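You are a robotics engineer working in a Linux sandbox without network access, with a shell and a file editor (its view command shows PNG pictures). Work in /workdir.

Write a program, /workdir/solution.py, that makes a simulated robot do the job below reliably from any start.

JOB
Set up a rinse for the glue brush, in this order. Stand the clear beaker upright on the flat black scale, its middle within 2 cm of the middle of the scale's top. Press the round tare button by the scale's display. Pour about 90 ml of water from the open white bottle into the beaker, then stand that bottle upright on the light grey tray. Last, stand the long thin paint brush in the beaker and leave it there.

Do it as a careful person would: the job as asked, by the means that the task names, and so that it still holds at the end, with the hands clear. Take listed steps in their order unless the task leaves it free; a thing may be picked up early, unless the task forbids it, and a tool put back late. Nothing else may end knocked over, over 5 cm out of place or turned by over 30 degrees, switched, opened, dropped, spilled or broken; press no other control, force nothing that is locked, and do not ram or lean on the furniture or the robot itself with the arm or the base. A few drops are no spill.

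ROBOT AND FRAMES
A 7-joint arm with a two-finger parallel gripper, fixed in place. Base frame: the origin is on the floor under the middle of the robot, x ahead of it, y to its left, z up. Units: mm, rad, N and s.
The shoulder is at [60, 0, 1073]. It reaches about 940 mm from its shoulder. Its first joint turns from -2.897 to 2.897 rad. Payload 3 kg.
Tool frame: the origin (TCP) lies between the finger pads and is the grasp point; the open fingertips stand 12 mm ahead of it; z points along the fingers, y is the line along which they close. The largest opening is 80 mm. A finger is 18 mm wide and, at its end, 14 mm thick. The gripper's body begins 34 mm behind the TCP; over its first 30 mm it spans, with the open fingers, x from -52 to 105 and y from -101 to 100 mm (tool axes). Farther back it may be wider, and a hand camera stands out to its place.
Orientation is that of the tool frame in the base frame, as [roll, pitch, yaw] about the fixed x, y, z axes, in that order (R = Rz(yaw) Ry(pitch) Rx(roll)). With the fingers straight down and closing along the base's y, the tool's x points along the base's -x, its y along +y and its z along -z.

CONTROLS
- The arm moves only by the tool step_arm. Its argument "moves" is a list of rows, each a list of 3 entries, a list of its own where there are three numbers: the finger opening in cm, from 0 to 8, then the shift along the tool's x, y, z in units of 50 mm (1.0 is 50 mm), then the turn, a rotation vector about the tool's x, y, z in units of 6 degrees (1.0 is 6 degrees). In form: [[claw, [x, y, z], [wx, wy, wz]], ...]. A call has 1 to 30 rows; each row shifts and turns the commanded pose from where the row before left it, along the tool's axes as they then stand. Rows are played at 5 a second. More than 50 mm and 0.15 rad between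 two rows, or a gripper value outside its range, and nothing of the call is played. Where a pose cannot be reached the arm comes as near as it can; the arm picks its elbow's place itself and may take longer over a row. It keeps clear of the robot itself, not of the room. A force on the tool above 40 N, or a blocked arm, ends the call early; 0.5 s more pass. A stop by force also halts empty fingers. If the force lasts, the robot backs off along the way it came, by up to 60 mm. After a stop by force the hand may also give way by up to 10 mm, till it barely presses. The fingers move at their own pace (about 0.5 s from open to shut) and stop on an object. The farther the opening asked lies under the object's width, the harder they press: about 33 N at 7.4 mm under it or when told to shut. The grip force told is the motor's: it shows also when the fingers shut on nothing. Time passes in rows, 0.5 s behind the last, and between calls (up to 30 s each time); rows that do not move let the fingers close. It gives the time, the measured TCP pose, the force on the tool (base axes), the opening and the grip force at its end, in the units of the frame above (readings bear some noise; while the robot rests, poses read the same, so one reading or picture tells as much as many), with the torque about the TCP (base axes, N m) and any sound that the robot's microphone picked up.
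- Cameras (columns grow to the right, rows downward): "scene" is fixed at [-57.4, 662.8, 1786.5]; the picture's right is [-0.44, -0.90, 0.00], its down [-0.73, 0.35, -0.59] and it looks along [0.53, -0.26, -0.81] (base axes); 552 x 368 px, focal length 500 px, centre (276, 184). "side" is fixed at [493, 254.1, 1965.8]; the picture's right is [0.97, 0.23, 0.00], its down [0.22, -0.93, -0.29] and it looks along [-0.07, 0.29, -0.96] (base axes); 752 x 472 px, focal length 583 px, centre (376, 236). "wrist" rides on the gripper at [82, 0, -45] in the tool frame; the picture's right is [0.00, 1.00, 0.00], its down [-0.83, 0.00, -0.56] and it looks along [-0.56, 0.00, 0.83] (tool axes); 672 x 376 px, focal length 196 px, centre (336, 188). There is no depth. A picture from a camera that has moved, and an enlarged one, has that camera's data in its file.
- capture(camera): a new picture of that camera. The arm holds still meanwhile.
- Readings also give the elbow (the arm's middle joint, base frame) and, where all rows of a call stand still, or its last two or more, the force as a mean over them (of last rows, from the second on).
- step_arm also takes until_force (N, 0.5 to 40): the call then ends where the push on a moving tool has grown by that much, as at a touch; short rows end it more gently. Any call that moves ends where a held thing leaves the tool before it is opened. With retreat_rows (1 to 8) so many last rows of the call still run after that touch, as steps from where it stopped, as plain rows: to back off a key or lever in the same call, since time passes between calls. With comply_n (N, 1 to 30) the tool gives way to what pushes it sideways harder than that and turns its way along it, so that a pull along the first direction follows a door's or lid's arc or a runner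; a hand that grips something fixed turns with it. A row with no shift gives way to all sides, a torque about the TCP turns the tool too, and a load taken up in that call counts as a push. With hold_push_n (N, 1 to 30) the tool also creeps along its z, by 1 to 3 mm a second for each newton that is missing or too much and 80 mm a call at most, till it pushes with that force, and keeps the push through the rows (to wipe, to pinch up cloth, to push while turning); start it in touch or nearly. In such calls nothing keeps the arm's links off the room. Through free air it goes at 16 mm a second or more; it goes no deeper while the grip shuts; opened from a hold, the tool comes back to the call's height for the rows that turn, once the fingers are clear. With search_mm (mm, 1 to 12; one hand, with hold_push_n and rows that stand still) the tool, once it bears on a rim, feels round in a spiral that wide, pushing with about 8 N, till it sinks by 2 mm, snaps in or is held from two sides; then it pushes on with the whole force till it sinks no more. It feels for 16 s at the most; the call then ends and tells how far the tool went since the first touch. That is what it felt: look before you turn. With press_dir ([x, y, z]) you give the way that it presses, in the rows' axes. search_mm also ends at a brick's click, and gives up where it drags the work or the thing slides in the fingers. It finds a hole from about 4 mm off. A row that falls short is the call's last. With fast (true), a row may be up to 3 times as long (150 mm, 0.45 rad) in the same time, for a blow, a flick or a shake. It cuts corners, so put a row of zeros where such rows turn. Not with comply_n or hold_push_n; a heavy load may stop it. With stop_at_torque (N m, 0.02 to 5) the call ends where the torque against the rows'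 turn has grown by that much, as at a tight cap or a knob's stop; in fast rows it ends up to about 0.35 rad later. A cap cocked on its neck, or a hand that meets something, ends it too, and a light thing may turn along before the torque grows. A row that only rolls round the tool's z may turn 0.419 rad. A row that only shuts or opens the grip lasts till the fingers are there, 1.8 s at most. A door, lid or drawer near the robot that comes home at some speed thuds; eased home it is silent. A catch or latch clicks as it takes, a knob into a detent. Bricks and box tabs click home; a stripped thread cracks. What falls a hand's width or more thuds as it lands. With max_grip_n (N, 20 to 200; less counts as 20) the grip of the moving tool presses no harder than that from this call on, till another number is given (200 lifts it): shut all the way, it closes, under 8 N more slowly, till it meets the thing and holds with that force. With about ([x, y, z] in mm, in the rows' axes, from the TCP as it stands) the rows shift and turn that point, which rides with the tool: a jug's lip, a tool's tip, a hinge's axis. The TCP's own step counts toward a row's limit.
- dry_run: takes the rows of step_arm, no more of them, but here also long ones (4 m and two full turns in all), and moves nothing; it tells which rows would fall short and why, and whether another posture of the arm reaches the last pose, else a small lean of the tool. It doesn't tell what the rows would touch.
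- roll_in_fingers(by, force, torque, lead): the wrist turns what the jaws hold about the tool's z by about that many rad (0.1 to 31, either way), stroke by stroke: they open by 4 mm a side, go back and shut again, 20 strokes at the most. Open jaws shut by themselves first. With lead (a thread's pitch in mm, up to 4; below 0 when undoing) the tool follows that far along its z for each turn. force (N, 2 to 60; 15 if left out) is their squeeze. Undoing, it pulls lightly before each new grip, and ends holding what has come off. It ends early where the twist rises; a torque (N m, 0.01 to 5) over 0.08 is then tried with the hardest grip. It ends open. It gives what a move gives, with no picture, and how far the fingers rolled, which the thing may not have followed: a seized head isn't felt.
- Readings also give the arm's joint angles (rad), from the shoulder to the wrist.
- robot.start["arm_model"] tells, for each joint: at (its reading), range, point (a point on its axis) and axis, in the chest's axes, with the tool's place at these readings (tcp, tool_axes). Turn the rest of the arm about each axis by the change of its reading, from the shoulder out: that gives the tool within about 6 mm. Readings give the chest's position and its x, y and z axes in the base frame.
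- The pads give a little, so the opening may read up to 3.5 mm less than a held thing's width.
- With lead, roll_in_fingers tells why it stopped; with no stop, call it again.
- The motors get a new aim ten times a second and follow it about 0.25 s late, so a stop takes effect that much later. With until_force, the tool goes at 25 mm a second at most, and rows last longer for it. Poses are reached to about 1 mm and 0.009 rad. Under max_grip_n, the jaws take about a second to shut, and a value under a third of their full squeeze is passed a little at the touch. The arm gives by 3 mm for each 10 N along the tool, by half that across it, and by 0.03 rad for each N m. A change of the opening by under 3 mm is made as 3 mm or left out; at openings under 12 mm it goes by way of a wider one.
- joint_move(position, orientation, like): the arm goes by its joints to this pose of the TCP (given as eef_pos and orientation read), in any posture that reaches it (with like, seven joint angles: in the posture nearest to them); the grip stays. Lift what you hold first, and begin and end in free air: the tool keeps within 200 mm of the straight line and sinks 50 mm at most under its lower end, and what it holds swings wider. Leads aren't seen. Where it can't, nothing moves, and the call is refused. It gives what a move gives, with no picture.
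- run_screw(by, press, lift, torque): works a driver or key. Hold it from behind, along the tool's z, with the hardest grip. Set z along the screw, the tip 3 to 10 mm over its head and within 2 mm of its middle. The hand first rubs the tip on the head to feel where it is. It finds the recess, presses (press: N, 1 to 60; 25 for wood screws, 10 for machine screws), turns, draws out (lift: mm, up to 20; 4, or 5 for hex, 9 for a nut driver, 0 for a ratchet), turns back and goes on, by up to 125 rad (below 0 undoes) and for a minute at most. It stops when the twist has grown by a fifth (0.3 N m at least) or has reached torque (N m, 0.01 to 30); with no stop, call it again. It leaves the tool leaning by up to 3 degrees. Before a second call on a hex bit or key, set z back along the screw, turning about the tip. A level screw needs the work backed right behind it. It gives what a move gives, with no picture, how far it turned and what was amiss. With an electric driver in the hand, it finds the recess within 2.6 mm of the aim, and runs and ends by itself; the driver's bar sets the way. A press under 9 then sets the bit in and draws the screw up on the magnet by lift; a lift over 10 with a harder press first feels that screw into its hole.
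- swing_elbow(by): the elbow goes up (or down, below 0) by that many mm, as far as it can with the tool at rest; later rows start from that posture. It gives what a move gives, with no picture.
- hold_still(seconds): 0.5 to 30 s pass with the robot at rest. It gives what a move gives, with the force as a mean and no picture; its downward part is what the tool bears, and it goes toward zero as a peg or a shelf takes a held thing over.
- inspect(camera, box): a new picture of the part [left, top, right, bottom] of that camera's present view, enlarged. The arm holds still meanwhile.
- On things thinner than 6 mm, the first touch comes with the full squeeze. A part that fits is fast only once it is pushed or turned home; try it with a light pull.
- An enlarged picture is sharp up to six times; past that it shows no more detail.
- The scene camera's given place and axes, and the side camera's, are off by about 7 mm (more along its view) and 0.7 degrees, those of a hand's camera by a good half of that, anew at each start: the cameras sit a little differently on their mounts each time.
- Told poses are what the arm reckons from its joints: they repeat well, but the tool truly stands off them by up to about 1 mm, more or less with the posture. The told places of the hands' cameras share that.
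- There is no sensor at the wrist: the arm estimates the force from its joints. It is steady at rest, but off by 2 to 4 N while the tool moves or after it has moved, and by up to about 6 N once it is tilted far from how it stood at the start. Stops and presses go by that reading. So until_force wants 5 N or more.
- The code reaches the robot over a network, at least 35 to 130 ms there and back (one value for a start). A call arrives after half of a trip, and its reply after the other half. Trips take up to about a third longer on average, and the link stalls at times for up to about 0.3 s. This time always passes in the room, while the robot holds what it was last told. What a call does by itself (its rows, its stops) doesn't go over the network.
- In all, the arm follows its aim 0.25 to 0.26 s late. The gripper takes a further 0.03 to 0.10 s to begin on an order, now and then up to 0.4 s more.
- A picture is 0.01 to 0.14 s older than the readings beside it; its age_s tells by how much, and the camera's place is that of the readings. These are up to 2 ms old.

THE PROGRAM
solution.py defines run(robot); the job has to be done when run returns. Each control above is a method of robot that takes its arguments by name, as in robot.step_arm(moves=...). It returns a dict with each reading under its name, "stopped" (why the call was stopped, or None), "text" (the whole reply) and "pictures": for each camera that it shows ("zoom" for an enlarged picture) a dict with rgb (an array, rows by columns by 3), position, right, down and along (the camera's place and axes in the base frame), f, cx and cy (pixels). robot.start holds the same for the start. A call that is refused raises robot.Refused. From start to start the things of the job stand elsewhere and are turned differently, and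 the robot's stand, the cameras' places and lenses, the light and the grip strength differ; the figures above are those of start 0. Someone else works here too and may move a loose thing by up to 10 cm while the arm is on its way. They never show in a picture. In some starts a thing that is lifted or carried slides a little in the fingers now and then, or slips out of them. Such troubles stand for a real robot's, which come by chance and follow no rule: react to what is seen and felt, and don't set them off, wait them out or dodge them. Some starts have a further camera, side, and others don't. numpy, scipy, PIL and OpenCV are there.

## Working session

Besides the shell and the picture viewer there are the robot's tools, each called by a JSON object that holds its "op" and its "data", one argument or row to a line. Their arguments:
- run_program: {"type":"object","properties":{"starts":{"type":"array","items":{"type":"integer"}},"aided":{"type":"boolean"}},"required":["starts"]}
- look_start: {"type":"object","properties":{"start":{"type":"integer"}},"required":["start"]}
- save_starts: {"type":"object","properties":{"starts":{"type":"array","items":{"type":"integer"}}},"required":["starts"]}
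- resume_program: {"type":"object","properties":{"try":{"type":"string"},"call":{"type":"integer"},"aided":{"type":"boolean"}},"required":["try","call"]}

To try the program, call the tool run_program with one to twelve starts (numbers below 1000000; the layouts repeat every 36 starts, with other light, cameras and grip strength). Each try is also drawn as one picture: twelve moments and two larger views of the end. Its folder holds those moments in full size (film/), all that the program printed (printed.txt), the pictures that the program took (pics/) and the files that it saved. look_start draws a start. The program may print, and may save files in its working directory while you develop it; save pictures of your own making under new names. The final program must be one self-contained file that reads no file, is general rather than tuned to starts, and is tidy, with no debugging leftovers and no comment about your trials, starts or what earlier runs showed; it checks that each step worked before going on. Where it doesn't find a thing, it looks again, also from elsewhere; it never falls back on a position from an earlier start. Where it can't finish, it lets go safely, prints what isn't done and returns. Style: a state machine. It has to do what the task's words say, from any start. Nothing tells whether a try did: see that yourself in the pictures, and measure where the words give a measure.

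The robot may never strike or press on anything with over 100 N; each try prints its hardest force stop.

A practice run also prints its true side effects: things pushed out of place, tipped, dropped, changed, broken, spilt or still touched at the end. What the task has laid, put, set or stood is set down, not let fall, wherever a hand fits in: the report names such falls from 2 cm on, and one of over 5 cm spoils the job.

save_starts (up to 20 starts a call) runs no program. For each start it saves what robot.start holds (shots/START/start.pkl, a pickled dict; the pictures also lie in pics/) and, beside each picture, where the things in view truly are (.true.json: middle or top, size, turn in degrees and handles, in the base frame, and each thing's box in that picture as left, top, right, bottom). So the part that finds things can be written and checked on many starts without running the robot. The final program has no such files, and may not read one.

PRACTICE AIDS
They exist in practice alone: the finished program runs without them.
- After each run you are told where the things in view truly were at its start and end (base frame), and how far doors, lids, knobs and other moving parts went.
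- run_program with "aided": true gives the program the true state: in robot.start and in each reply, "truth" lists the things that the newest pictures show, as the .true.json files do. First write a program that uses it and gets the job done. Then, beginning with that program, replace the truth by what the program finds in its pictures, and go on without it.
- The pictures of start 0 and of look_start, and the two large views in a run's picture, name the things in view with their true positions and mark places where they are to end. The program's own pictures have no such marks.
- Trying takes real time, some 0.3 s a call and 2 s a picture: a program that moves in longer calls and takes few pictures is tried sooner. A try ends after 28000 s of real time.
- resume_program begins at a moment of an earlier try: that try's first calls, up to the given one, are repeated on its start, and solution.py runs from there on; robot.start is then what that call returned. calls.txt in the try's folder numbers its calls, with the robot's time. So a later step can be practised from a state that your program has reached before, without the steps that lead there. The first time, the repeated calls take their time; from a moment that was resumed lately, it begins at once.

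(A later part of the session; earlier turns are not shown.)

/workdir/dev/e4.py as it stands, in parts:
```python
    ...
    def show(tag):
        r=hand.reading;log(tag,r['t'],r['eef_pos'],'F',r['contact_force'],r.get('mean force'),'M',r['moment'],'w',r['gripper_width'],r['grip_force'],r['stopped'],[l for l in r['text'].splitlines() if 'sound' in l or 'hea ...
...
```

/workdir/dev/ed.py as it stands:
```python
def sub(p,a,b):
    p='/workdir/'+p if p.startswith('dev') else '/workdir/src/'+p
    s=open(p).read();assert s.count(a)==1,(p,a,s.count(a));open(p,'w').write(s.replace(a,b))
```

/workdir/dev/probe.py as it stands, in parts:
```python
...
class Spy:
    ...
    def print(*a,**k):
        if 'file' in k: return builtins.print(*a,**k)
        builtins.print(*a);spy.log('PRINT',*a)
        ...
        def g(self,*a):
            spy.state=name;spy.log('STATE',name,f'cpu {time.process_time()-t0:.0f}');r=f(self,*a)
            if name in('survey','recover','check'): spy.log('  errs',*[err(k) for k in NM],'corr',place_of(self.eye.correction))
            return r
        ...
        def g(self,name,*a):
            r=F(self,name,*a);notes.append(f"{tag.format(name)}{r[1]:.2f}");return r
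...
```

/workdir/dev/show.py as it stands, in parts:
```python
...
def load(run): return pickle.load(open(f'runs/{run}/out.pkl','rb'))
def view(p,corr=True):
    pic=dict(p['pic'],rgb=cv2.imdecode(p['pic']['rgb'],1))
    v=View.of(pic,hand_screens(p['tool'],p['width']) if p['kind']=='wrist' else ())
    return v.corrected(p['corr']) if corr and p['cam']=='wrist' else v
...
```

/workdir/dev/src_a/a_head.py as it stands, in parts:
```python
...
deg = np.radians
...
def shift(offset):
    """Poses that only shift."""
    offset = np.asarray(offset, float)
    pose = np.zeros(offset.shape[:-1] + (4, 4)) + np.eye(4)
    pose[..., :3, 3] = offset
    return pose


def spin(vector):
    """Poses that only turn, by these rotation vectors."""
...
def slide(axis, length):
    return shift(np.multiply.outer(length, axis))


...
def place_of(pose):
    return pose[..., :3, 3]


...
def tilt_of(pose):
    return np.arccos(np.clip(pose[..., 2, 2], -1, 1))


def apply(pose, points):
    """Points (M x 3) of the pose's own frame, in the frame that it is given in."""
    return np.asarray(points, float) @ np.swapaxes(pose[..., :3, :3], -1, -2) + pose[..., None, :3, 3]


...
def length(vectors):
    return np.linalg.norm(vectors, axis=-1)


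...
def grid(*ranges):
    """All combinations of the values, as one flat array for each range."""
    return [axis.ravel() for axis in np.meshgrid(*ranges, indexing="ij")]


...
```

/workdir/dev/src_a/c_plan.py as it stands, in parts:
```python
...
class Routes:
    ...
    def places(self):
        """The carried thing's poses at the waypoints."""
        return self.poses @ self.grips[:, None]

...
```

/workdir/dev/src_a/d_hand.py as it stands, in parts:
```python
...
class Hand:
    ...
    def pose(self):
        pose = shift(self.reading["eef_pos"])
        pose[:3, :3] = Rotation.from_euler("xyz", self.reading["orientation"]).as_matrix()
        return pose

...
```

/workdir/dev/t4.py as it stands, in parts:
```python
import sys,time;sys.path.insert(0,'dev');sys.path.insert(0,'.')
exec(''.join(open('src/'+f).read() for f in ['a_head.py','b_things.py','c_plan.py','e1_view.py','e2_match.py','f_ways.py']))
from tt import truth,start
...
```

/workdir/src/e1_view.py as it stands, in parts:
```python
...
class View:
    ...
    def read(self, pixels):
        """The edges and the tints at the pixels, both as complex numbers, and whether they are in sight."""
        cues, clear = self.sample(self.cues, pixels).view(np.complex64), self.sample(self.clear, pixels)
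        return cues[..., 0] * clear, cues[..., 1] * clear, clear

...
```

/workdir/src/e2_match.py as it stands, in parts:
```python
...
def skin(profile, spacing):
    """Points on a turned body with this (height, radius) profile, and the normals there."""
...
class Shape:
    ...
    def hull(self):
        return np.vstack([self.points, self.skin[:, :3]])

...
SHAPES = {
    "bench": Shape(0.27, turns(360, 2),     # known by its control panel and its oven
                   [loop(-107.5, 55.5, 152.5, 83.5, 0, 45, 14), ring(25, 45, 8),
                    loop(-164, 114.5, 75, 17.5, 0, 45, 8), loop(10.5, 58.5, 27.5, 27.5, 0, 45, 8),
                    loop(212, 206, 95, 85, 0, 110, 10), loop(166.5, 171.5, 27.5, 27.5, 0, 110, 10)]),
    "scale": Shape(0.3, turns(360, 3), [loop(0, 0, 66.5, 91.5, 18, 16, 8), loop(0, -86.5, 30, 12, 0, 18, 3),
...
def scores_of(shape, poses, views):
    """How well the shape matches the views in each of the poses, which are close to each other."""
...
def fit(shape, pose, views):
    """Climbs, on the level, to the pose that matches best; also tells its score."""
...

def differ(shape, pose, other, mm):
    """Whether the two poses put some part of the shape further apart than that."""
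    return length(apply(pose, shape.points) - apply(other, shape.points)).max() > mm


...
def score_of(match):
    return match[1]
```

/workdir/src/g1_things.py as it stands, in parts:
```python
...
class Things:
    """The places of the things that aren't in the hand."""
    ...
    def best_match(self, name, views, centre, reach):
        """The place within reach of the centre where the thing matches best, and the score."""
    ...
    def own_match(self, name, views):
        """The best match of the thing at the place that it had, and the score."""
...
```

View /workdir/dev/out.png

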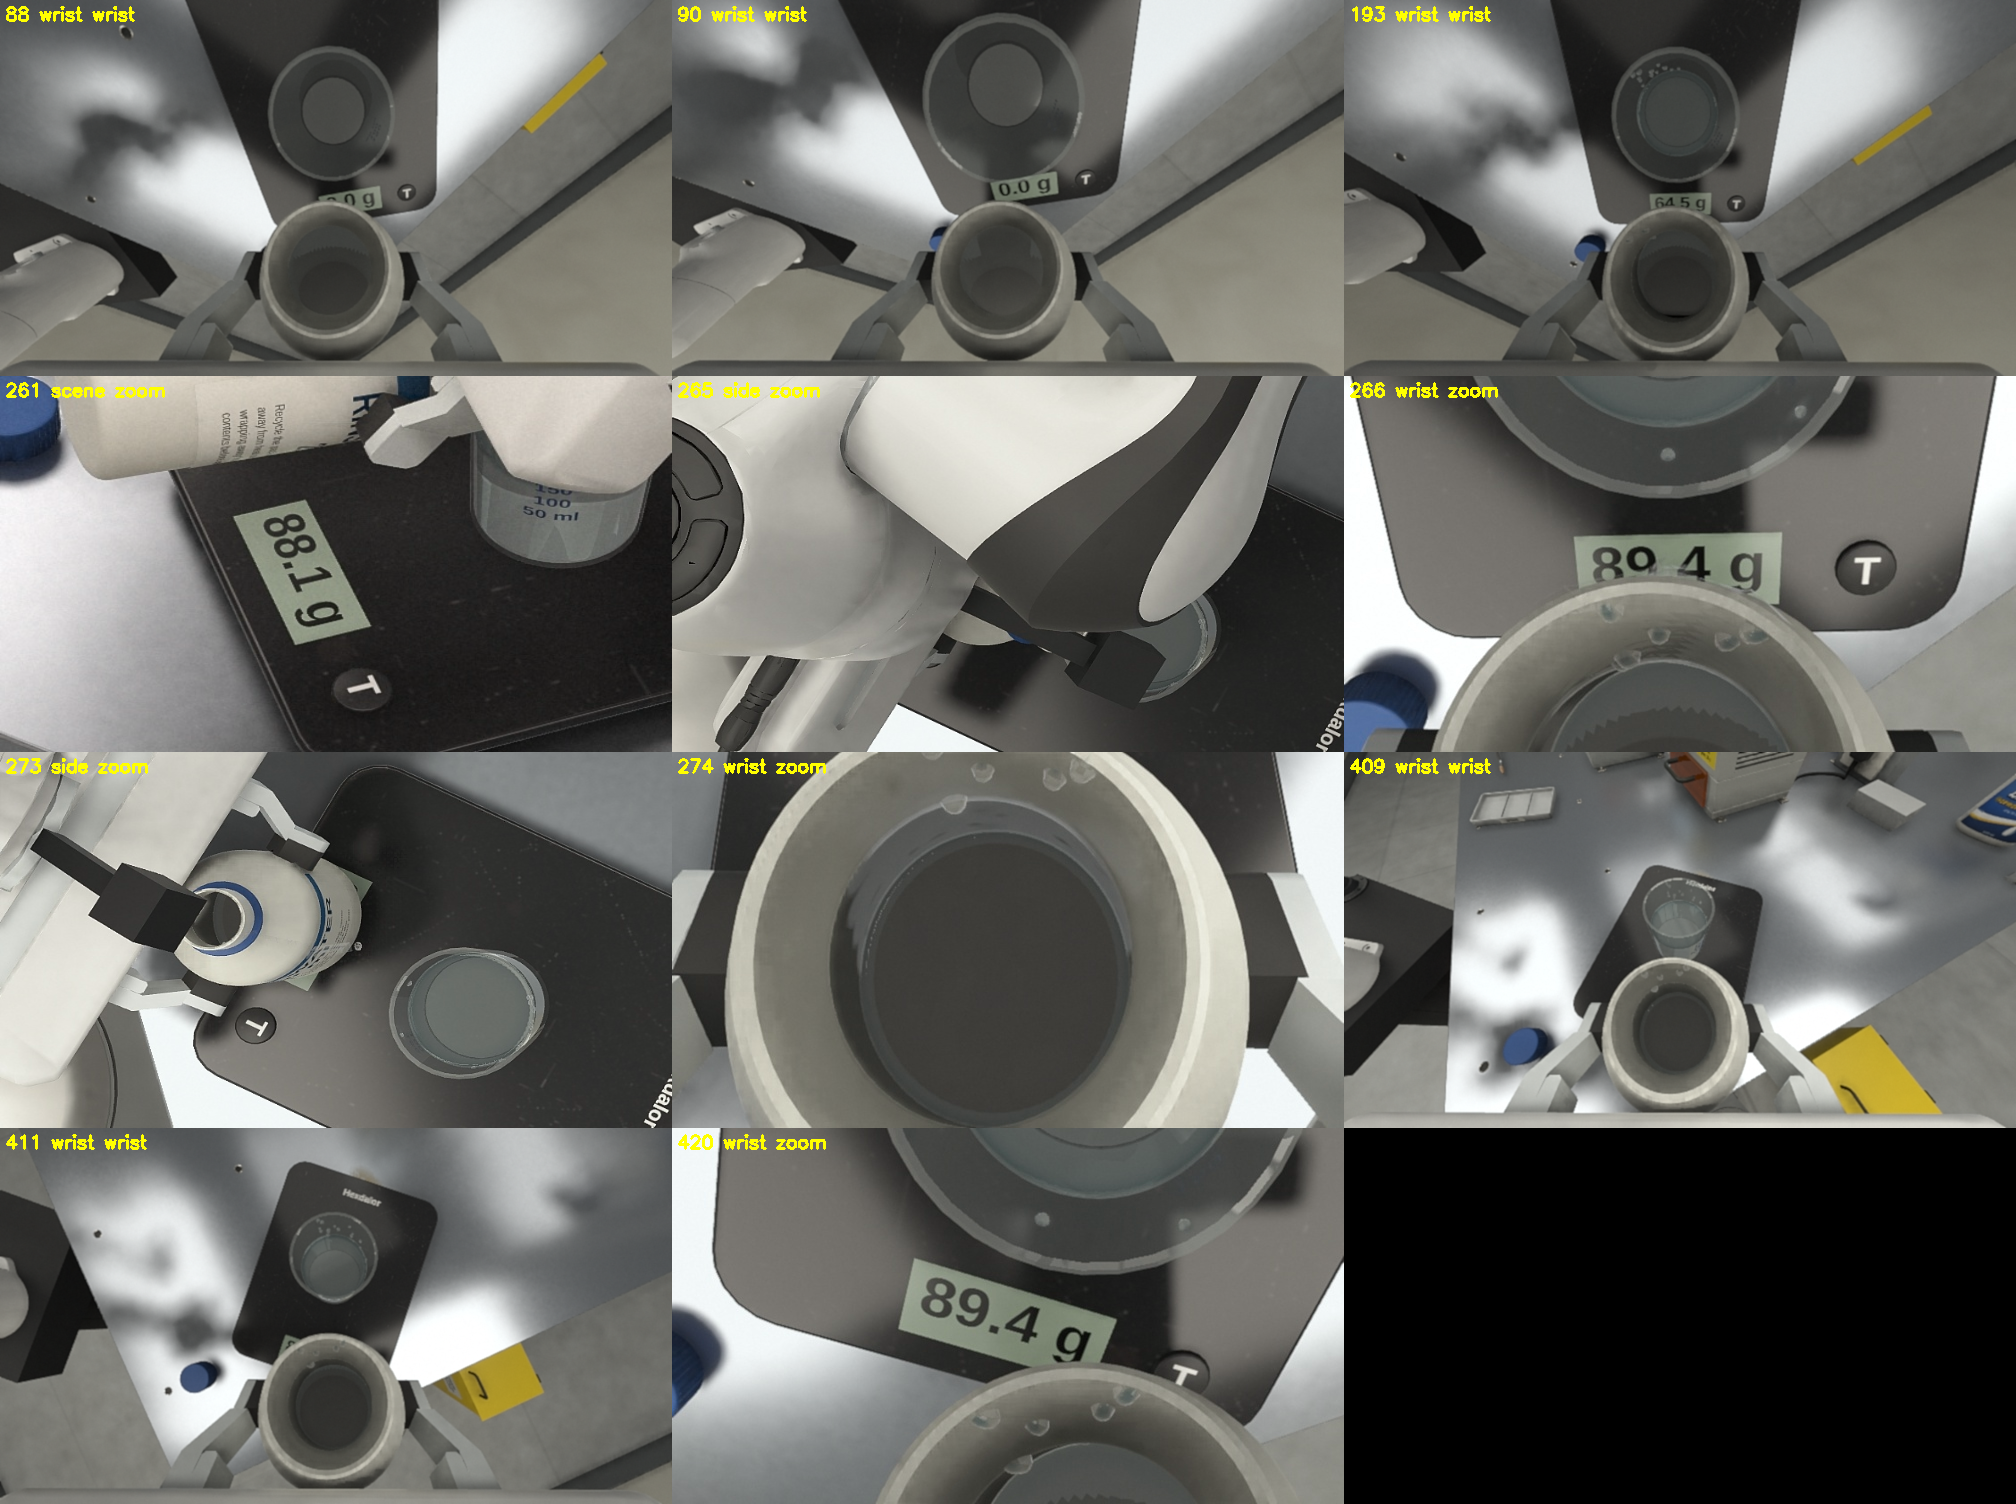

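```bash
cd /workdir && python - <<'E'
exec(open('dev/ed.py').read())
sub('e2_match.py','''def differ(shape, pose, other, mm):
    """Whether the two poses put some part of the shape further apart than that."""
    return length(apply(pose, shape.points) - apply(other, shape.points)).max() > mm
''','''def fit_lean(shape, pose, views):
    """Like fit, for a bottle that may lean. Its neck matches whether it does or not, so that is kept in place."""
    neck = slide(Z, 135)
    upright = best = fit(shape, shift(np.r_[place_of(pose @ neck)[:2], pose[2, 3]]), views)
    x, y = grid(np.arange(-7, 8), np.arange(-7, 8))
    for step in deg([3, 0.6]):
        poses = best[0] @ neck @ spin(step * np.c_[x, y, 0 * x]) @ inv(neck)
        poses[:, 2, 3] = pose[2, 3]
        best = fit(shape, poses[scores_of(shape, poses, views).argmax()], views)
    return best if score_of(best) > score_of(upright) + 0.05 else upright


def differ(shape, pose, other, mm):
    """Whether the two poses put some part of the shape further apart than that."""
    return length(apply(pose, shape.hull) - apply(other, shape.hull)).max() > mm
''')
sub('e2_match.py','''        return np.vstack([self.points, self.skin[:, :3]])''','''        return self.points if self.skin is None else np.vstack([self.points, self.skin[:, :3]])''')
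E
cat > dev/w14.py <<'E'
exec(open('dev/show.py').read().split("if __name__")[0])
runs=[f.split('/')[1] for f in sorted(glob.glob('runs/030*/out.pkl')+glob.glob('runs/029*/out.pkl')+glob.glob('runs/02[245]*/out.pkl'))][::-1]
for run in runs[int(sys.argv[1])::2]:
    P=[p for p in load(run) if p['kind']=='wrist'];out=[]
    i=0
    while i<len(P)-2:
        G=P[i:i+3]
        if all(g['held'] is None and g['tool'][2,3]>1200 for g in G) and G[2]['n']-G[0]['n']==6 and G[0]['state'] in('check','recover','place_bottle') and 'bottle' in G[2]['places'] and length((place_of(G[1]['tool'])-place_of(G[2]['places']['bottle']))[:2])<220:
            T=Things();T.places.update(G[2]['places']);vs=[view(g) for g in G];t=G[2]['T']['bottle'];t0=time.time()
            a=T.own_match('bottle',vs);b=T.best_match('bottle',vs,place_of(T.places['bottle']),130);m=max(a,b,key=score_of);t0=time.time()
            p,s=fit_lean(SHAPES['bottle'],m[0],vs)
            out.append(f"[{G[0]['n']} up {m[1]:.2f} -> {s:.2f} tilt {np.degrees(tilt_of(p)):.1f}/{t['tilt']} err {apply(p,[[0,0,74]])[0]-t['centre']}]");i+=3
        else: i+=1
    print(run,*out,flush=True)
E
export OMP_NUM_THREADS=1; python dev/w14.py 0 > dev/p0.txt 2>&1 & python dev/w14.py 1 > dev/p1.txt 2>&1; wait; sort dev/p0.txt dev/p1.txt
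```

```text
022_start12 [271 up 0.55 -> 0.55 tilt 0.0/0 err [-0.5  1.   0. ]]
022_start15 [273 up 0.54 -> 0.54 tilt 0.0/1 err [ 1.8 -0.1  0. ]]
022_start16 [31 up 0.49 -> 0.49 tilt 0.0/0 err [-0.1  0.5  0. ]] [294 up 0.57 -> 0.57 tilt 0.0/1 err [-1.1 -0.8  0. ]]
022_start19 [90 up 0.58 -> 0.58 tilt 0.0/0 err [ 0.8 -0.1  0. ]] [245 up 0.51 -> 0.50 tilt 0.0/0 err [ 2.3 -1.8  0. ]] [307 up 0.58 -> 0.58 tilt 0.0/0 err [ 1.5 -1.   0. ]]
022_start20 [243 up 0.57 -> 0.57 tilt 0.0/0 err [-0.9  0.3  0. ]]
022_start23 [339 up 0.50 -> 0.50 tilt 0.0/0 err [ 0.4 -1.5  0. ]]
022_start24 [81 up 0.53 -> 0.53 tilt 0.0/0 err [-0.8 -0.4  0. ]] [334 up 0.32 -> 0.54 tilt 5.5/6 err [-0.8 -1.9  0.7]]
022_start26 [254 up 0.55 -> 0.55 tilt 0.0/0 err [-0.5 -1.3  0. ]]
024_start24 [249 up 0.54 -> 0.54 tilt 0.0/0 err [-0.6 -0.2  0. ]]
024_start38 [233 up 0.59 -> 0.59 tilt 0.0/1 err [-0.7  0.8  0. ]] [295 up 0.57 -> 0.57 tilt 0.0/1 err [-0.7  0.8  0. ]]
024_start39 [213 up 0.47 -> 0.47 tilt 0.0/0 err [-0.5  0.5  0. ]] [293 up 0.57 -> 0.57 tilt 0.0/0 err [-0.5  0.5  0. ]]
024_start41 [239 up 0.53 -> 0.53 tilt 0.0/1 err [ 0.9 -0.8  0. ]]
024_start42 [282 up 0.47 -> 0.47 tilt 0.0/0 err [ 0.5 -0.5 -0. ]]
024_start43 [316 up 0.56 -> 0.56 tilt 0.0/0 err [-0.3 -1.1  0. ]]
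024_start44 [397 up 0.53 -> 0.53 tilt 0.0/1 err [-0.9 -0.3  0. ]]
024_start46 [314 up 0.63 -> 0.63 tilt 0.0/0 err [-0.   0.4  0. ]]
025_start53 [85 up 0.49 -> 0.49 tilt 0.0/0 err [-0.8  0.4  0. ]] [321 up 0.56 -> 0.56 tilt 0.0/0 err [-1.3  0.4  0. ]]
025_start54 [260 up 0.53 -> 0.53 tilt 0.0/0 err [-0.1 -0.2  0. ]]
025_start63 [300 up 0.56 -> 0.56 tilt 0.0/0 err [-0.8 -0.4  0. ]]
025_start65 [263 up 0.61 -> 0.61 tilt 0.0/0 err [-0.8  0.4  0. ]]
025_start67 [273 up 0.54 -> 0.54 tilt 0.0/1 err [-0.9 -0.4  0. ]]
025_start68 [275 up 0.56 -> 0.56 tilt 0.0/0 err [-0.3 -0.3  0. ]]
025_start69 [245 up 0.47 -> 0.47 tilt 0.0/1 err [-0.2 -0.4  0. ]]
025_start70 [270 up 0.56 -> 0.56 tilt 0.0/0 err [-0.7 -0.8  0. ]]
025_start71 [283 up 0.60 -> 0.60 tilt 0.0/0 err [-0.3  0.7  0. ]]
029_start15 [80 up 0.54 -> 0.54 tilt 0.0/0 err [ 0.9 -0.4  0. ]] [232 up 0.58 -> 0.58 tilt 0.0/0 err [ 1.  -0.3 -0. ]] [304 up 0.56 -> 0.56 tilt 0.0/0 err [ 1.  -0.3 -0. ]]
029_start24 [185 up 0.55 -> 0.55 tilt 0.0/0 err [-0.5 -0.1  0. ]] [267 up 0.53 -> 0.53 tilt 0.0/0 err [-0.3 -0.4  0. ]]
029_start25 [230 up 0.59 -> 0.59 tilt 0.0/0 err [-1.3 -1.2  0. ]] [247 up 0.52 -> 0.52 tilt 0.0/0 err [-1.3 -1.7  0. ]] [313 up 0.61 -> 0.61 tilt 0.0/0 err [-1.  -1.4  0. ]]
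029_start552472 [31 up 0.46 -> 0.46 tilt 0.0/0 err [-0.3  0.3  0. ]] [249 up 0.55 -> 0.55 tilt 0.0/0 err [-0.3 -0.2  0. ]] [311 up 0.55 -> 0.55 tilt 0.0/0 err [-0.3 -0.4  0. ]]
030_start10 [163 up 0.55 -> 0.54 tilt 0.0/0 err [-0.4  0.3  0. ]] [296 up 0.48 -> 0.49 tilt 0.0/0 err [-0.9  0.2  0. ]] [305 up 0.57 -> 0.57 tilt 0.0/0 err [-0.4  0.2  0. ]] [372 up 0.55 -> 0.55 tilt 0.0/0 err [-1.3 -0.4  0. ]] [381 up 0.57 -> 0.57 tilt 0.0/0 err [-0.3 -0.4  0. ]] [460 up 0.23 -> 0.48 tilt 15.3/17 err [-1.2 -2.7 -2.6]] [479 up 0.31 -> 0.48 tilt 15.7/16 err [ 0.1 -0.1 -2.8]] [498 up 0.31 -> 0.49 tilt 15.6/16 err [-0.6  0.2 -2.7]] [517 up 0.31 -> 0.45 tilt 12.8/15 err [ 2.  -2.2 -1.8]] [538 up 0.27 -> 0.54 tilt 12.1/13 err [-0.3  0.4 -1.6]] [616 up 0.29 -> 0.55 tilt 12.1/13 err [-0.4  0.2 -1.6]]
030_start25 [174 up 0.58 -> 0.58 tilt 0.0/0 err [-1.7 -0.6  0. ]] [315 up 0.30 -> 0.59 tilt 10.7/12 err [-1.9 -1.8 -1.3]] [332 up 0.31 -> 0.53 tilt 11.3/12 err [-1.5 -1.2 -1.4]] [398 up 0.33 -> 0.59 tilt 10.7/12 err [-1.9 -1.8 -1.3]]
030_start552472 [31 up 0.47 -> 0.47 tilt 0.0/0 err [-0.   0.1  0. ]] [196 up 0.57 -> 0.56 tilt 0.0/0 err [-0.8 -0.3  0. ]] [360 up 0.31 -> 0.51 tilt 8.5/8 err [-1.3 -1.1 -2.8]] [422 up 0.30 -> 0.52 tilt 9.5/8 err [-1.3 -2.1 -3. ]]
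```

```bash
cd /workdir; ls; wc -l src/*.py; cat dev/mk.sh
```

```text
dev
pics
runs
shots
solution.py
src
start0
tt.py
  136 src/a_head.py
   80 src/b_things.py
  204 src/c_plan.py
   77 src/d_hand.py
  159 src/e1_view.py
  220 src/e2_match.py
   46 src/e3_display.py
   45 src/e4_eye.py
  154 src/f_ways.py
  136 src/g1_things.py
  236 src/g2_worker.py
  231 src/g3_job.py
 1724 total
cd /workdir; cat src/[a-g]*.py > solution.py; [ "$1" = final ] || cat dev/probe.py >> solution.py; python -c "import ast;ast.parse(open('solution.py').read())"; wc -l solution.py
```

```bash
cd /workdir; cat src/g*.py
```

```text
# ------------------------------------------------- knowing where things are

TOPS = {"bench": 0.0, "scale": SCALE_TOP, "tray": TRAY_FLOOR}
RESTS_ON = {"bench": ["bench"], "scale": ["bench"], "tray": ["bench"],
            "bottle": ["bench", "tray"], "beaker": ["bench", "scale"], "brush": ["bench"]}


class Things:
    """The places of the things that aren't in the hand."""

    def __init__(self):
        self.places = {}
        self.dropped = set()    # these may lie on anything
        self.alarms = Counter()

    def top_of(self, support):
        return shift(place_of(self.places[support]) + TOPS[support] * Z)

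    def stands_on(self, name, support):
        if name not in self.places or support not in self.places:
            return False
        offset = place_of(self.places[name]) - place_of(self.top_of(support))
        return abs(offset[2]) < 2 and length(offset) < 15

    def is_tilted(self, name):
        return name in self.places and tilt_of(self.places[name]) > 0.7

    def on_bench(self, poses, margin):
        """Whether each of the poses is that far in from the bench's edges."""
        x, y, _ = place_of(inv(self.places["bench"]) @ poses).T
        return (x < BENCH_END - margin) & (y > BENCH_FRONT + margin)

    def possible(self, name, support, poses):
        """Whether the thing can be in each of the poses: on that support, and not inside another thing."""
        if name == "bench" or "bench" not in self.places:
            return np.ones(len(poses), bool)
        middles, allowed = moved_balls(poses, np.zeros((1, 4))), self.on_bench(poses, 0)
        for other in self.places.keys() - {name} & {*TOPS, "bottle" if name == "beaker" else "bench"}:
            inside = gap_to_solids(middles, {other: self.places[other]}) <= 0
            allowed &= inside if other == support != "bench" else ~inside
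        return allowed

    def unexplained(self, name, view):
        """The view without the edges of the other things."""
        return replace(view, claimed=tuple(posed(pose, outline_in(view, SHAPES[other], pose))
                                           for other, pose in self.places.items() if other != name))

    def best_match(self, name, views, centre, reach):
        """The place within reach of the centre where the thing matches best, and the score."""
        views = [self.unexplained(name, view) for view in views]
        found = [NO_MATCH]
        for support in TOPS if name in self.dropped else RESTS_ON[name]:
            if support == "bench":
                middle, span = np.r_[centre[:2], BENCH_Z], reach
            elif support in self.places and length(place_of(self.top_of(support)) - centre) < reach + 100:
                middle, span = place_of(self.top_of(support)), 110
            else:
                continue
            allowed = partial(self.possible, name, support)
            found.append(search(SHAPES[name], views, middle, span, allowed))
            if name == "beaker" and name in self.dropped:
                pose, score = search(SHAPES["fallen beaker"], views, middle, span, allowed)
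                found.append((pose @ ON_ITS_SIDE, score))
        if name == "brush" and name in self.dropped and "beaker" in self.places:
            found.append(self.leaning_brush(views))
        return max(found, key=score_of)

    def own_match(self, name, views):
        """The best match of the thing at the place that it had, and the score."""
        place = self.places[name]
        if not self.is_tilted(name):
            return fit(SHAPES[name], place, views)
        if name == "beaker":
            pose, score = fit(SHAPES["fallen beaker"], place @ inv(ON_ITS_SIDE), views)
            return pose @ ON_ITS_SIDE, score
        return self.leaning_brush(views)

    def leaning_brush(self, views):
        """The best match of the brush as it leans in the beaker, any way round, and the score."""
        shape = SHAPES["brush"]
        poses = brush_poses(self.places["beaker"], *grid(turns(360, 3), deg(np.arange(24, 39, 1.5))), 0)
        scores = np.concatenate([scores_of(shape, batch, views) for batch in np.split(poses, 24)])
        return max((fit(shape, pose, views) for pose in poses[np.argsort(-scores)[:5]]), key=score_of)

    def find(self, name, views, centre, reach):
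        """Finds a thing whose place isn't known; tells whether it did."""
        place, score = self.best_match(name, views, centre, reach)
        if score > SHAPES[name].needed:
            self.places[name] = place
        return name in self.places

    def locate(self, name, views):
        """Finds the thing where it was or, if it clearly matches better there, nearby; tells whether it did."""
        shape, was = SHAPES[name], self.places[name]
        place, score = self.own_match(name, views)
        if score < 1.6 * shape.needed:
            rival, rival_score = self.best_match(name, views, place_of(was), 130)
            if rival_score > max(shape.needed, 1.6 * score):
                place, score = rival, rival_score
        if score > shape.needed and differ(shape, place, was, 4):
            self.places[name] = place
        return score > shape.needed / 2

    def confirm(self, name, view, is_target):
        """Makes sure that the view doesn't show the thing elsewhere; a target close by must show where it was.

        A thing that keeps raising alarms is one that single views misjudge, and is left to the sense of touch.
        """
        shape, was = SHAPES[name], self.places[name]
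        if name in FLAT and "bottle" in self.places:
            view = view.behind(apply(self.places["bottle"], SHAPES["bottle"].hull))
        if self.alarms[name] >= 3 or not in_sight(shape, was, view):
            return
        closely = is_target and length(place_of(was) - place_of(view.pose)) < 330
        place, score = self.own_match(name, [view])
        if score < (1.6 if closely else 0.7) * shape.needed:
            rival, rival_score = self.best_match(name, [view], place_of(was), 115)
            if rival_score > max(shape.needed, 2 * score) and length(place_of(rival) - place_of(was)) < 120:
                place, score = rival, rival_score
        slack = (7 if name in ROUND else 14) if closely else 30
        if differ(shape, place, was, slack) or (closely and score < shape.needed / 2):
            self.alarms[name] += 1
            raise Moved(name)

    def free_spots(self, name, near):
        """Some places on the bare bench for the thing, as near and with as much room round them as can be."""
        spots = shift(level_grid(place_of(near), 11, 45, BENCH_Z).reshape(-1, 3)) @ turn(Z, yaw_of(near))
        others = {other: place for other, place in self.places.items() if other != name}
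        room = gap_to_solids(moved_balls(spots, BALLS[name]), others)
        order = np.argsort(length(place_of(spots) - place_of(near)) + 3 * np.maximum(70 - room, 0))
        free = ((room > 20) & self.on_bench(spots, 60))[order]
        if not free.any():
            raise Trouble("there is no free spot")
        return spots[order[free][:8]]


# ---------------------------------------------------------- handling things

class Hold:
    """A thing in the fingers; its grip is its pose in the tool's frame."""

    def __init__(self, name, grip, width):
        self.name, self.width = name, width
        self.grip = self.planned = grip

    def is_firm(self, width):
        """Whether this opening of the fingers shows that they still have the thing by the same part."""
        return width > self.width - min(4, self.width / 2)

    def follow(self, view, tool):
        """Corrects the grip where the view shows that the thing has slid or turned between the fingers."""
        judge = {"bottle": self.grip_by_bore, "brush": self.grip_by_bristles}.get(self.name)
        grip, balls = judge(view, tool) if judge else self.grip, BALLS[self.name]
        if length(moved_balls(grip, balls) - moved_balls(self.grip, balls)).max() > 5:
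            self.grip = grip
        if length(rotation_between(self.planned, self.grip)) > deg(5.5):
            self.planned = self.grip
            raise Swivelled(f"the {self.name} has swivelled in the fingers")

    def grip_by_bore(self, view, tool):
        """The camera looks down the bottle's neck: the mouth tells where it is, and the far end how it leans."""
        view, mouth = replace(view, screens=()), slide(Z, BOTTLE_HEIGHT)
        angles, aside, sag = grid(np.arange(-22, 22.1, 0.5), np.arange(-2.5, 2.6, 0.5), np.arange(-5, 2.1))
        grips = turn(Y, deg(angles)) @ slide(Y, aside) @ self.grip @ slide(Z, sag)
        scores = view.hollow(tool @ grips, BORE_ENDS[0])
        if scores.max() < 0.55:
            return self.grip
        rough = fine = grips[scores.argmax()]
        x, y, z, roll, pitch = grid([-0.3, 0, 0.3], [-0.3, 0, 0.3], [-1, 0, 1], np.arange(-2, 3), np.arange(-4, 5))
        for step in (1, 0.6, 0.3):
            changes = shift(step * np.c_[x, y, z]) @ spin(step * deg(1.5) * np.c_[roll, pitch, 0 * x])
            grips = fine @ mouth @ changes @ inv(mouth)
            near, far = [view.hollow(tool @ grips, end) for end in BORE_ENDS]
            best = (near + far).argmax()
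            fine = grips[best]
        return fine if far[best] > 0.5 else rough

    def grip_by_bristles(self, view, tool):
        angles, along = grid(np.arange(-40, 41, 2), np.arange(-8, 9, 2))
        pivot = shift(apply(self.grip, [[inv(self.grip)[0, 3], 0, BRUSH_AXIS]])[0])
        grips = pivot @ turn(Y, deg(angles)) @ inv(pivot) @ self.grip @ slide(X, along)
        scores = scores_of(SHAPES["brush"], tool @ grips, [view.half]) - 0.002 * abs(along)
        is_clear = scores.max() > max(0.25, scores[abs(angles) <= 4].max() + 0.05)
        return grips[scores.argmax()] if is_clear else self.grip


class Worker:
    """Takes, carries and sets down things, with an eye on them all the way."""

    def __init__(self, robot):
        self.hand = Hand(robot)
        self.eye = Eye(robot, self.hand)
        self.things = Things()
        self.places = self.things.places
        self.planner = Planner(Arm(robot.start), self.places)
        self.hold = None

    @property
    def held_place(self):
        return self.hand.aim @ self.hold.grip

    def here(self):
        return self.planner.from_here(self.hand.joints, self.hand.aim, self.hold.grip if self.hold else np.eye(4))

    def bearing(self, point):
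        return np.arctan2(*(point - self.planner.arm.shoulder)[1::-1])

    def bench_point(self, bearing, distance):
        return np.r_[self.planner.arm.shoulder[:2] + distance * as_pairs(np.exp(1j * bearing)), BENCH_Z]

    def look_down(self, point, heading, tilt):
        """A view, as it is told, from high over the point; none if the arm can't get there."""
        self.rise()
        goal = aloft(self.planner, shift(point) @ hand_axes(self.bearing(point) + np.pi + heading, tilt))
        try:
            route = self.planner.from_anywhere(goal[None], self.hand.joints)[0].best()
            self.swing(goal, route.first[0])
        except Trouble:
            return []
        self.hand.grip(OPEN)
        return [self.eye.snap()]

    def look_round(self, point):
        """Looks at the point from several sides, for lost things and at those near it; tells which don't show."""
        views = [view.corrected(self.eye.correction) for heading, tilt in ((70, 15), (0, 5), (-70, 15))
                 for view in self.look_down(point, deg(heading), deg(tilt))]
        if not views:
            raise Trouble("the hand can't get a view from above")
        missing = set()
        for name in RESTS_ON:
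            if name not in self.places:
                found = self.things.find(name, views, point, 250)
            else:
                near = name != "bench" and length((place_of(self.places[name]) - point)[:2]) < 220
                found = not near or self.things.locate(name, views)
            if not found:
                missing.add(name)
        return missing

    def verify(self, *names):
        """Makes sure, from several sides, of things that stand together."""
        missing = self.look_round(place_of(self.places[names[0]])).intersection(names)
        if missing:
            raise Moved(min(missing))

    def check_hold(self):
        """Makes sure that the thing is still held, and how; gives the view past it."""
        view = self.eye.look()
        if not self.hold.is_firm(self.hand.width):
            raise Trouble(f"the {self.hold.name} has slipped")
        self.hold.follow(view, self.hand.pose)
        return view.behind(apply(self.held_place, SHAPES[self.hold.name].hull))

    def watch(self, *targets):
        """Takes a look, and makes sure of all that it shows."""
        view = self.check_hold() if self.hold else self.eye.look()
        for name in [name for name in self.places if name != "bench"]:
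            self.things.confirm(name, view, name in targets)

    def rise(self):
        """Takes the empty hand back or up, and on to where it can swing freely."""
        if self.hand.aim[2, 3] < TRAVEL_Z - 10:
            leg = Leg(self.hand.opening)
            routes, back, up = self.here().fork([0.0, 60.0], [0.0, 40.0, 90.0])
            routes = routes.to(raised(backed(routes.last, back), up), leg.touching("top", *SOLIDS))
            routes = routes.to(aloft(self.planner, routes.last), leg)
            poses = routes.poses[np.lexsort((-routes.gap, np.isinf(routes.effort), routes.cost))[0]]
            if not self.hand.run(poses[1:], 35, 0.13):
                if self.hand.reading["stopped"]:
                    raise Trouble("the hand met something on its way up")
                self.swing(aloft(self.planner, self.hand.aim), self.hand.joints)

    def swing(self, pose, joints, splits=2):
        """Goes by the joints to the pose, in that posture; where the arm finds no way, by way of half way there."""
        if self.hand.swing_to(pose, joints):
            return
        if not splits:
            raise Trouble("the arm finds no way there")
        half = (self.hand.joints + joints) / 2
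        self.swing(raised(self.planner.arm.forward(half[None])[0][0], 20), half, splits - 1)
        self.swing(pose, joints, splits - 1)

    def go_near(self, route, opening, *targets):
        """Goes to the route's stand-off by the targets."""
        self.swing(route.poses[0, 0], route.first[0])
        self.hand.grip(opening)
        self.watch(*targets)
        self.hand.move(route.poses[0, 1])
        self.watch(*targets)

    def take(self, name, grasps, errand):
        """Grips the thing in a way that lets the errand be done with it or, failing that, lets it be put aside."""
        self.rise()
        plan = partial(plan_pick, self.planner, self.hand.joints, name, grasps)
        try:
            route = plan(errand)
        except Trouble:
            route = plan(lambda routes: set_on(routes, name, self.things.free_spots(name, self.places[name])))
        stand_off, grasp = route.poses[0, 1:3]
        relative = inv(self.places[name]) @ grasp
        if name == "brush":
            relative = raised(relative, -min(self.places[name][2, 3] - BENCH_Z, 9))
        self.go_near(route, OPENINGS[name], name)
        for share in (0.45, 0.0):
            goal = shift(share * (place_of(stand_off) - place_of(grasp))) @ self.places[name] @ relative
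            if self.hand.feel(goal, 12, mm=5):
                if name != "brush" or share or length(place_of(goal) - place_of(self.hand.aim)) > 15:
                    raise Trouble(f"the hand met something on its way to the {name}")
            self.watch(name)
        self.hand.grip(SHUT)
        if abs(self.hand.width - WIDTHS[name]) > min(4.5, 0.6 * WIDTHS[name]):
            self.hand.grip(OPENINGS[name])
            raise Moved(name)
        place, tool = self.places.pop(name), self.hand.pose
        grip = inv(tool) @ (facing(place, tool) if name in ROUND else place)
        grip[1, 3] = 0      # the fingers have centred it
        self.hold = Hold(name, grip, self.hand.width)
        self.things.dropped.discard(name)

    def carry(self, places, look):
        """Carries the held thing through these poses in short stretches, with a look after each."""
        for place in places:
            arrived = not differ(SHAPES[self.hold.name], self.held_place, place, 2)
            while not arrived:
                steps = between(self.hand.aim, place @ inv(self.hold.grip), 15, 0.08)
                self.hand.move(*steps[:3])
                look()
                arrived = len(steps) <= 3

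    def set_down(self, spots, look):
        """Carries the held thing over one of the spots, feels it down there and lets go."""
        name = self.hold.name
        *way, place, _ = set_on(self.here(), name, spots).best().places[0, 1:]
        self.carry([*way, raised(place, min(35, way[-1][2, 3] - place[2, 3]))], look)
        if not self.hand.feel(raised(place, -12) @ inv(self.hold.grip), 6):
            raise Trouble(f"the {name} met nothing to stand on")
        self.let_go(place if name == "brush" else shift(place_of(place)))

    def stand(self, support):
        """Stands the held thing on the middle of the support."""
        name = self.hold.name
        self.set_down(self.things.top_of(support)[None], partial(self.watch, support))
        if not self.things.locate(name, [self.eye.look()]):
            raise Moved(name)

    def let_go(self, place):
        """Opens the fingers, which leaves the thing in this place, and draws back."""
        name, self.hold = self.hold.name, None
        self.places[name] = place
        self.hand.grip(OPENINGS[name])
        if not self.hand.run([backed(self.hand.aim, STAND_OFF)], 20, 0.13) and self.hand.reading["stopped"]:
            raise Trouble(f"the hand met something as it left the {name}")

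    def put_aside(self):
        """Sets the held thing on a free spot of the bench."""
        self.set_down(self.things.free_spots(self.hold.name, self.held_place), self.check_hold)

    def release(self):
        """Lowers whatever is left between the fingers till it rests, and lets go; its place is then unknown."""
        name, place = self.hold.name, self.held_place
        self.hand.wait(1.0)
        if self.hand.width > 2:
            self.hand.feel(raised(self.hand.aim, BENCH_Z - lowest(moved_balls(place, BALLS[name])) - 5), 7, mm=2)
        else:
            self.hand.run([raised(self.hand.aim, 40)], 20, 0.13)
        self.things.dropped.add(name)
        try:
            self.let_go(place)
        finally:
            del self.places[name]


# ------------------------------------------------------------------- the job

# Looks over the bench: bearing from the middle of things, heading from inward and tilt, all in degrees.
SURVEY_ROUNDS = [[(-22, 0, 15), (0, 80, 38), (22, -20, -8)], [(10, -80, 30), (0, 0, 10), (-15, 70, 5)],
                 [(35, 0, 20), (-35, -40, 20), (0, 130, 25)], [(60, 0, 15), (-60, 0, 15), (15, 40, 20)]]

# The bottle's tilts in degrees: no water runs at the first, and the other two bound the pour.
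DRY_TILT, FIRST_TILT, LAST_TILT = 50.0, 60.0, 110.0


class Job(Worker):
    """The state machine. Each state is a method that checks its own work and returns the next state."""

    def __init__(self, robot):
        super().__init__(robot)
        self.tared = self.poured = False
        self.grams = 0.0            # of water in the beaker
        self.first_tilt = FIRST_TILT
        self.doubted = None         # the thing that the last trouble was about

    def run(self):
        state, visits = self.survey, Counter()
        while state:
            visits[state] += 1
            if visits[state] > (20 if state == self.recover else 8):
                return self.give_up()
            try:
                state = state()
            except (Trouble, self.hand.robot.Refused) as trouble:
                print(f"{state.__name__}: {trouble}")
                self.doubted = getattr(trouble, "name", None)
                can_plan_anew = state == self.place_brush and isinstance(trouble, Swivelled)
                state = state if can_plan_anew else self.recover

    def next_step(self):
        """The state that carries on from how things stand."""
        if not self.things.stands_on("beaker", "scale"):
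            return self.take_beaker
        if not self.tared:
            return self.tare
        if not (self.poured and self.things.stands_on("bottle", "tray")):
            return self.take_bottle
        return self.check if self.things.is_tilted("brush") else self.take_brush

    # ---- states

    def survey(self):
        """Looks over the bench, calibrates the hand camera on the way, and finds all things."""
        scene = self.eye.views["scene"].pose
        middle = self.bearing(place_of(scene) + scene[:3, 2] * (BENCH_Z - scene[2, 3]) / scene[2, 2])
        told = []
        for number, looks in enumerate(SURVEY_ROUNDS):
            for aside, heading, tilt in looks:
                told += self.look_down(self.bench_point(middle + deg(aside), 570), deg(heading), deg(tilt))
            if len(told) < 2:
                continue
            centre = self.bench_point(middle, 600)
            self.eye.correction = calibrate(told, centre)
            views = [view.corrected(self.eye.correction) for view in told]
            self.places.clear()
            for name in RESTS_ON if number else ["bench", "scale"]:
                self.things.find(name, views, centre, 500)
            if len(self.places) == len(RESTS_ON):
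                return self.next_step()
            if self.places:
                middle = np.mean([self.bearing(place_of(place)) for place in self.places.values()])
        raise Trouble("not found: " + ", ".join(name for name in RESTS_ON if name not in self.places))

    def take_beaker(self):
        self.take("beaker", beaker_grasps, lambda routes: set_on(routes, "beaker", self.things.top_of("scale")[None]))
        self.tared = self.tared and self.grams > 0
        return self.place_beaker

    def place_beaker(self):
        self.stand("scale")
        return self.next_step()

    def tare(self):
        self.rise()
        scale = self.places["scale"]
        route = reach_for(self.planner, self.hand.joints, *tare_presses(scale), Leg(SHUT, "scale")).best()
        stand_off, press = route.poses[0, 1:]
        self.go_near(route, SHUT, "scale", "beaker")
        for goal in (shift(0.45 * (place_of(stand_off) - place_of(press))) @ press, raised(press, 10)):
            if self.hand.feel(goal, 12, mm=5):
                raise Trouble("the hand met something on its way to the tare button")
            self.watch("scale", "beaker")
        self.hand.feel(raised(press, -7), 7)
        self.hand.move(raised(press, 30), stand_off)
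        grams = self.eye.grams(scale)
        if grams is None:
            self.look_down(place_of(scale), 0, deg(15))
            grams = self.eye.grams(scale)
        if grams is None or grams > 0.5:
            raise Trouble(f"the display shows {grams} after the tare")
        self.tared = True
        return self.next_step()

    def take_bottle(self):
        def errand(routes):
            if not self.poured:
                routes = pour_from(routes, self.places["scale"], self.places["beaker"])
                routes = routes[np.argsort(routes.cost)[:8]]
            return set_on(routes, "bottle", self.things.top_of("tray")[None])

        self.take("bottle", bottle_grasps, errand)
        return self.place_bottle if self.poured else self.pour

    def pour(self):
        """Brings the bottle to the beaker, pours, and weighs once more with the bottle tipped back."""
        way = pour_from(self.here(), self.places["scale"], self.places["beaker"]).best().places[0, 1:]
        watch = partial(self.watch, "scale", "beaker")
        self.carry(way, watch)
        heading = yaw_of(way[-1])
        try:
            for tilt in (25, DRY_TILT, FIRST_TILT):
                self.tip(heading, tilt)
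                watch()
            self.trickle(heading)
            self.tip(heading, DRY_TILT)
            self.hand.wait(1.0)
            self.grams = self.weigh(heading)
        finally:
            if self.hand.width > 5:
                self.tip(heading, 0)
        if self.grams < WANTED_GRAMS - 7:
            raise Trouble(f"there are only {self.grams} g in the beaker")
        print(f"poured {self.grams} g")
        self.poured = True
        return self.place_bottle

    def place_bottle(self):
        self.stand("tray")
        self.verify("bottle")
        return self.next_step()

    def take_brush(self):
        self.take("brush", brush_grasps, lambda routes: lean_in(routes, self.places["beaker"]))
        return self.place_brush

    def place_brush(self):
        """Turns the brush down over the beaker, dips it in to the floor and leans it on the rim."""
        way = lean_in(self.here(), self.places["beaker"]).best().places[0, 1:4]
        self.carry(way, partial(self.watch, "beaker"))
        poses = partial(brush_poses, self.places["beaker"], yaw_of(way[-1]))
        self.carry([poses(BRUSH_LEANS[0], drawn) for drawn in (115, 45)], self.check_hold)
        for lean in BRUSH_LEANS:
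            if self.hand.feel(poses(lean, 0) @ inv(self.hold.grip), 7, mm=3):
                break
        self.things.dropped.add("brush")
        self.let_go(poses(BRUSH_LEANS[-1], 0))
        return self.check

    def check(self):
        """Looks at the finished work from above."""
        self.verify("bottle")
        self.verify("beaker", "brush")
        if self.next_step() != self.check:
            return self.next_step()
        print("all done")
        return None

    def recover(self):
        """Empties the hand, and looks again where things are."""
        spots = [self.places[self.doubted]] if self.doubted in self.places else []
        if self.hold:
            name, spot = self.hold.name, self.held_place
            if self.hold.is_firm(self.hand.width):
                self.put_aside()
            else:
                self.release()
            spots.append(self.places.get(name, spot))
        if not self.places.keys() >= TOPS.keys():
            return self.survey
        for spot in spots or [self.places["scale"]]:
            missing = self.look_round(place_of(spot))
            if self.doubted in missing or missing - self.places.keys():
                self.things.dropped |= missing - TOPS.keys()
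                return self.survey
        return self.next_step()

    def give_up(self):
        """Tells what is left, lets go and gets clear."""
        steps = {"the beaker on the scale": self.things.stands_on("beaker", "scale"), "the tare": self.tared,
                 "the water": self.poured, "the bottle on the tray": self.things.stands_on("bottle", "tray"),
                 "the brush in the beaker": self.things.is_tilted("brush")}
        print("not done: " + (", ".join(step for step, done in steps.items() if not done) or "the last check"))
        for way_out in (self.put_aside, self.release):
            with suppress(Trouble):
                if self.hold:
                    way_out()
        with suppress(Trouble):
            self.rise()

    # ---- pouring

    @property
    def tilt(self):
        return np.degrees(tilt_of(self.held_place))

    def tip(self, heading, tilt):
        """Brings the bottle to this tilt, in degrees, with its lip over the beaker."""
        tilts = np.linspace(self.tilt, tilt, 2 + int(abs(tilt - self.tilt) / 4.5))[1:]
        self.hand.move(*pour_poses(self.places["beaker"], heading, deg(tilts)) @ inv(self.hold.grip), mm=15)

    def trickle(self, heading):
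        """Tilts the bottle little by little, and ever less as the display nears the amount."""
        tilt = self.first_tilt
        while self.grams < WANTED_GRAMS - 2 and tilt < LAST_TILT:
            tilt += np.clip((WANTED_GRAMS - self.grams) / 32, 0.3, 2 if self.grams > 1 else 2.5)
            self.tip(heading, tilt)
            if self.grams < WANTED_GRAMS - 8:
                self.hand.wait(0.5)
            self.check_hold()
            tilt = self.tilt
            self.first_tilt = max(self.first_tilt, tilt - 8)
            self.grams = max(self.grams, self.weigh(heading))

    def weigh(self, heading):
        """The grams in the beaker; where the display is hidden, the bottle is tipped back for a look."""
        for tilt in (None, *[tilt for tilt in (65, DRY_TILT, 25, 0) if tilt < self.tilt - 5]):
            if tilt is not None:
                self.tip(heading, tilt)
            grams = self.eye.grams(self.places["scale"])
            if grams is not None:
                return grams
        raise Moved("scale")


def run(robot):
    Job(robot).run()
```

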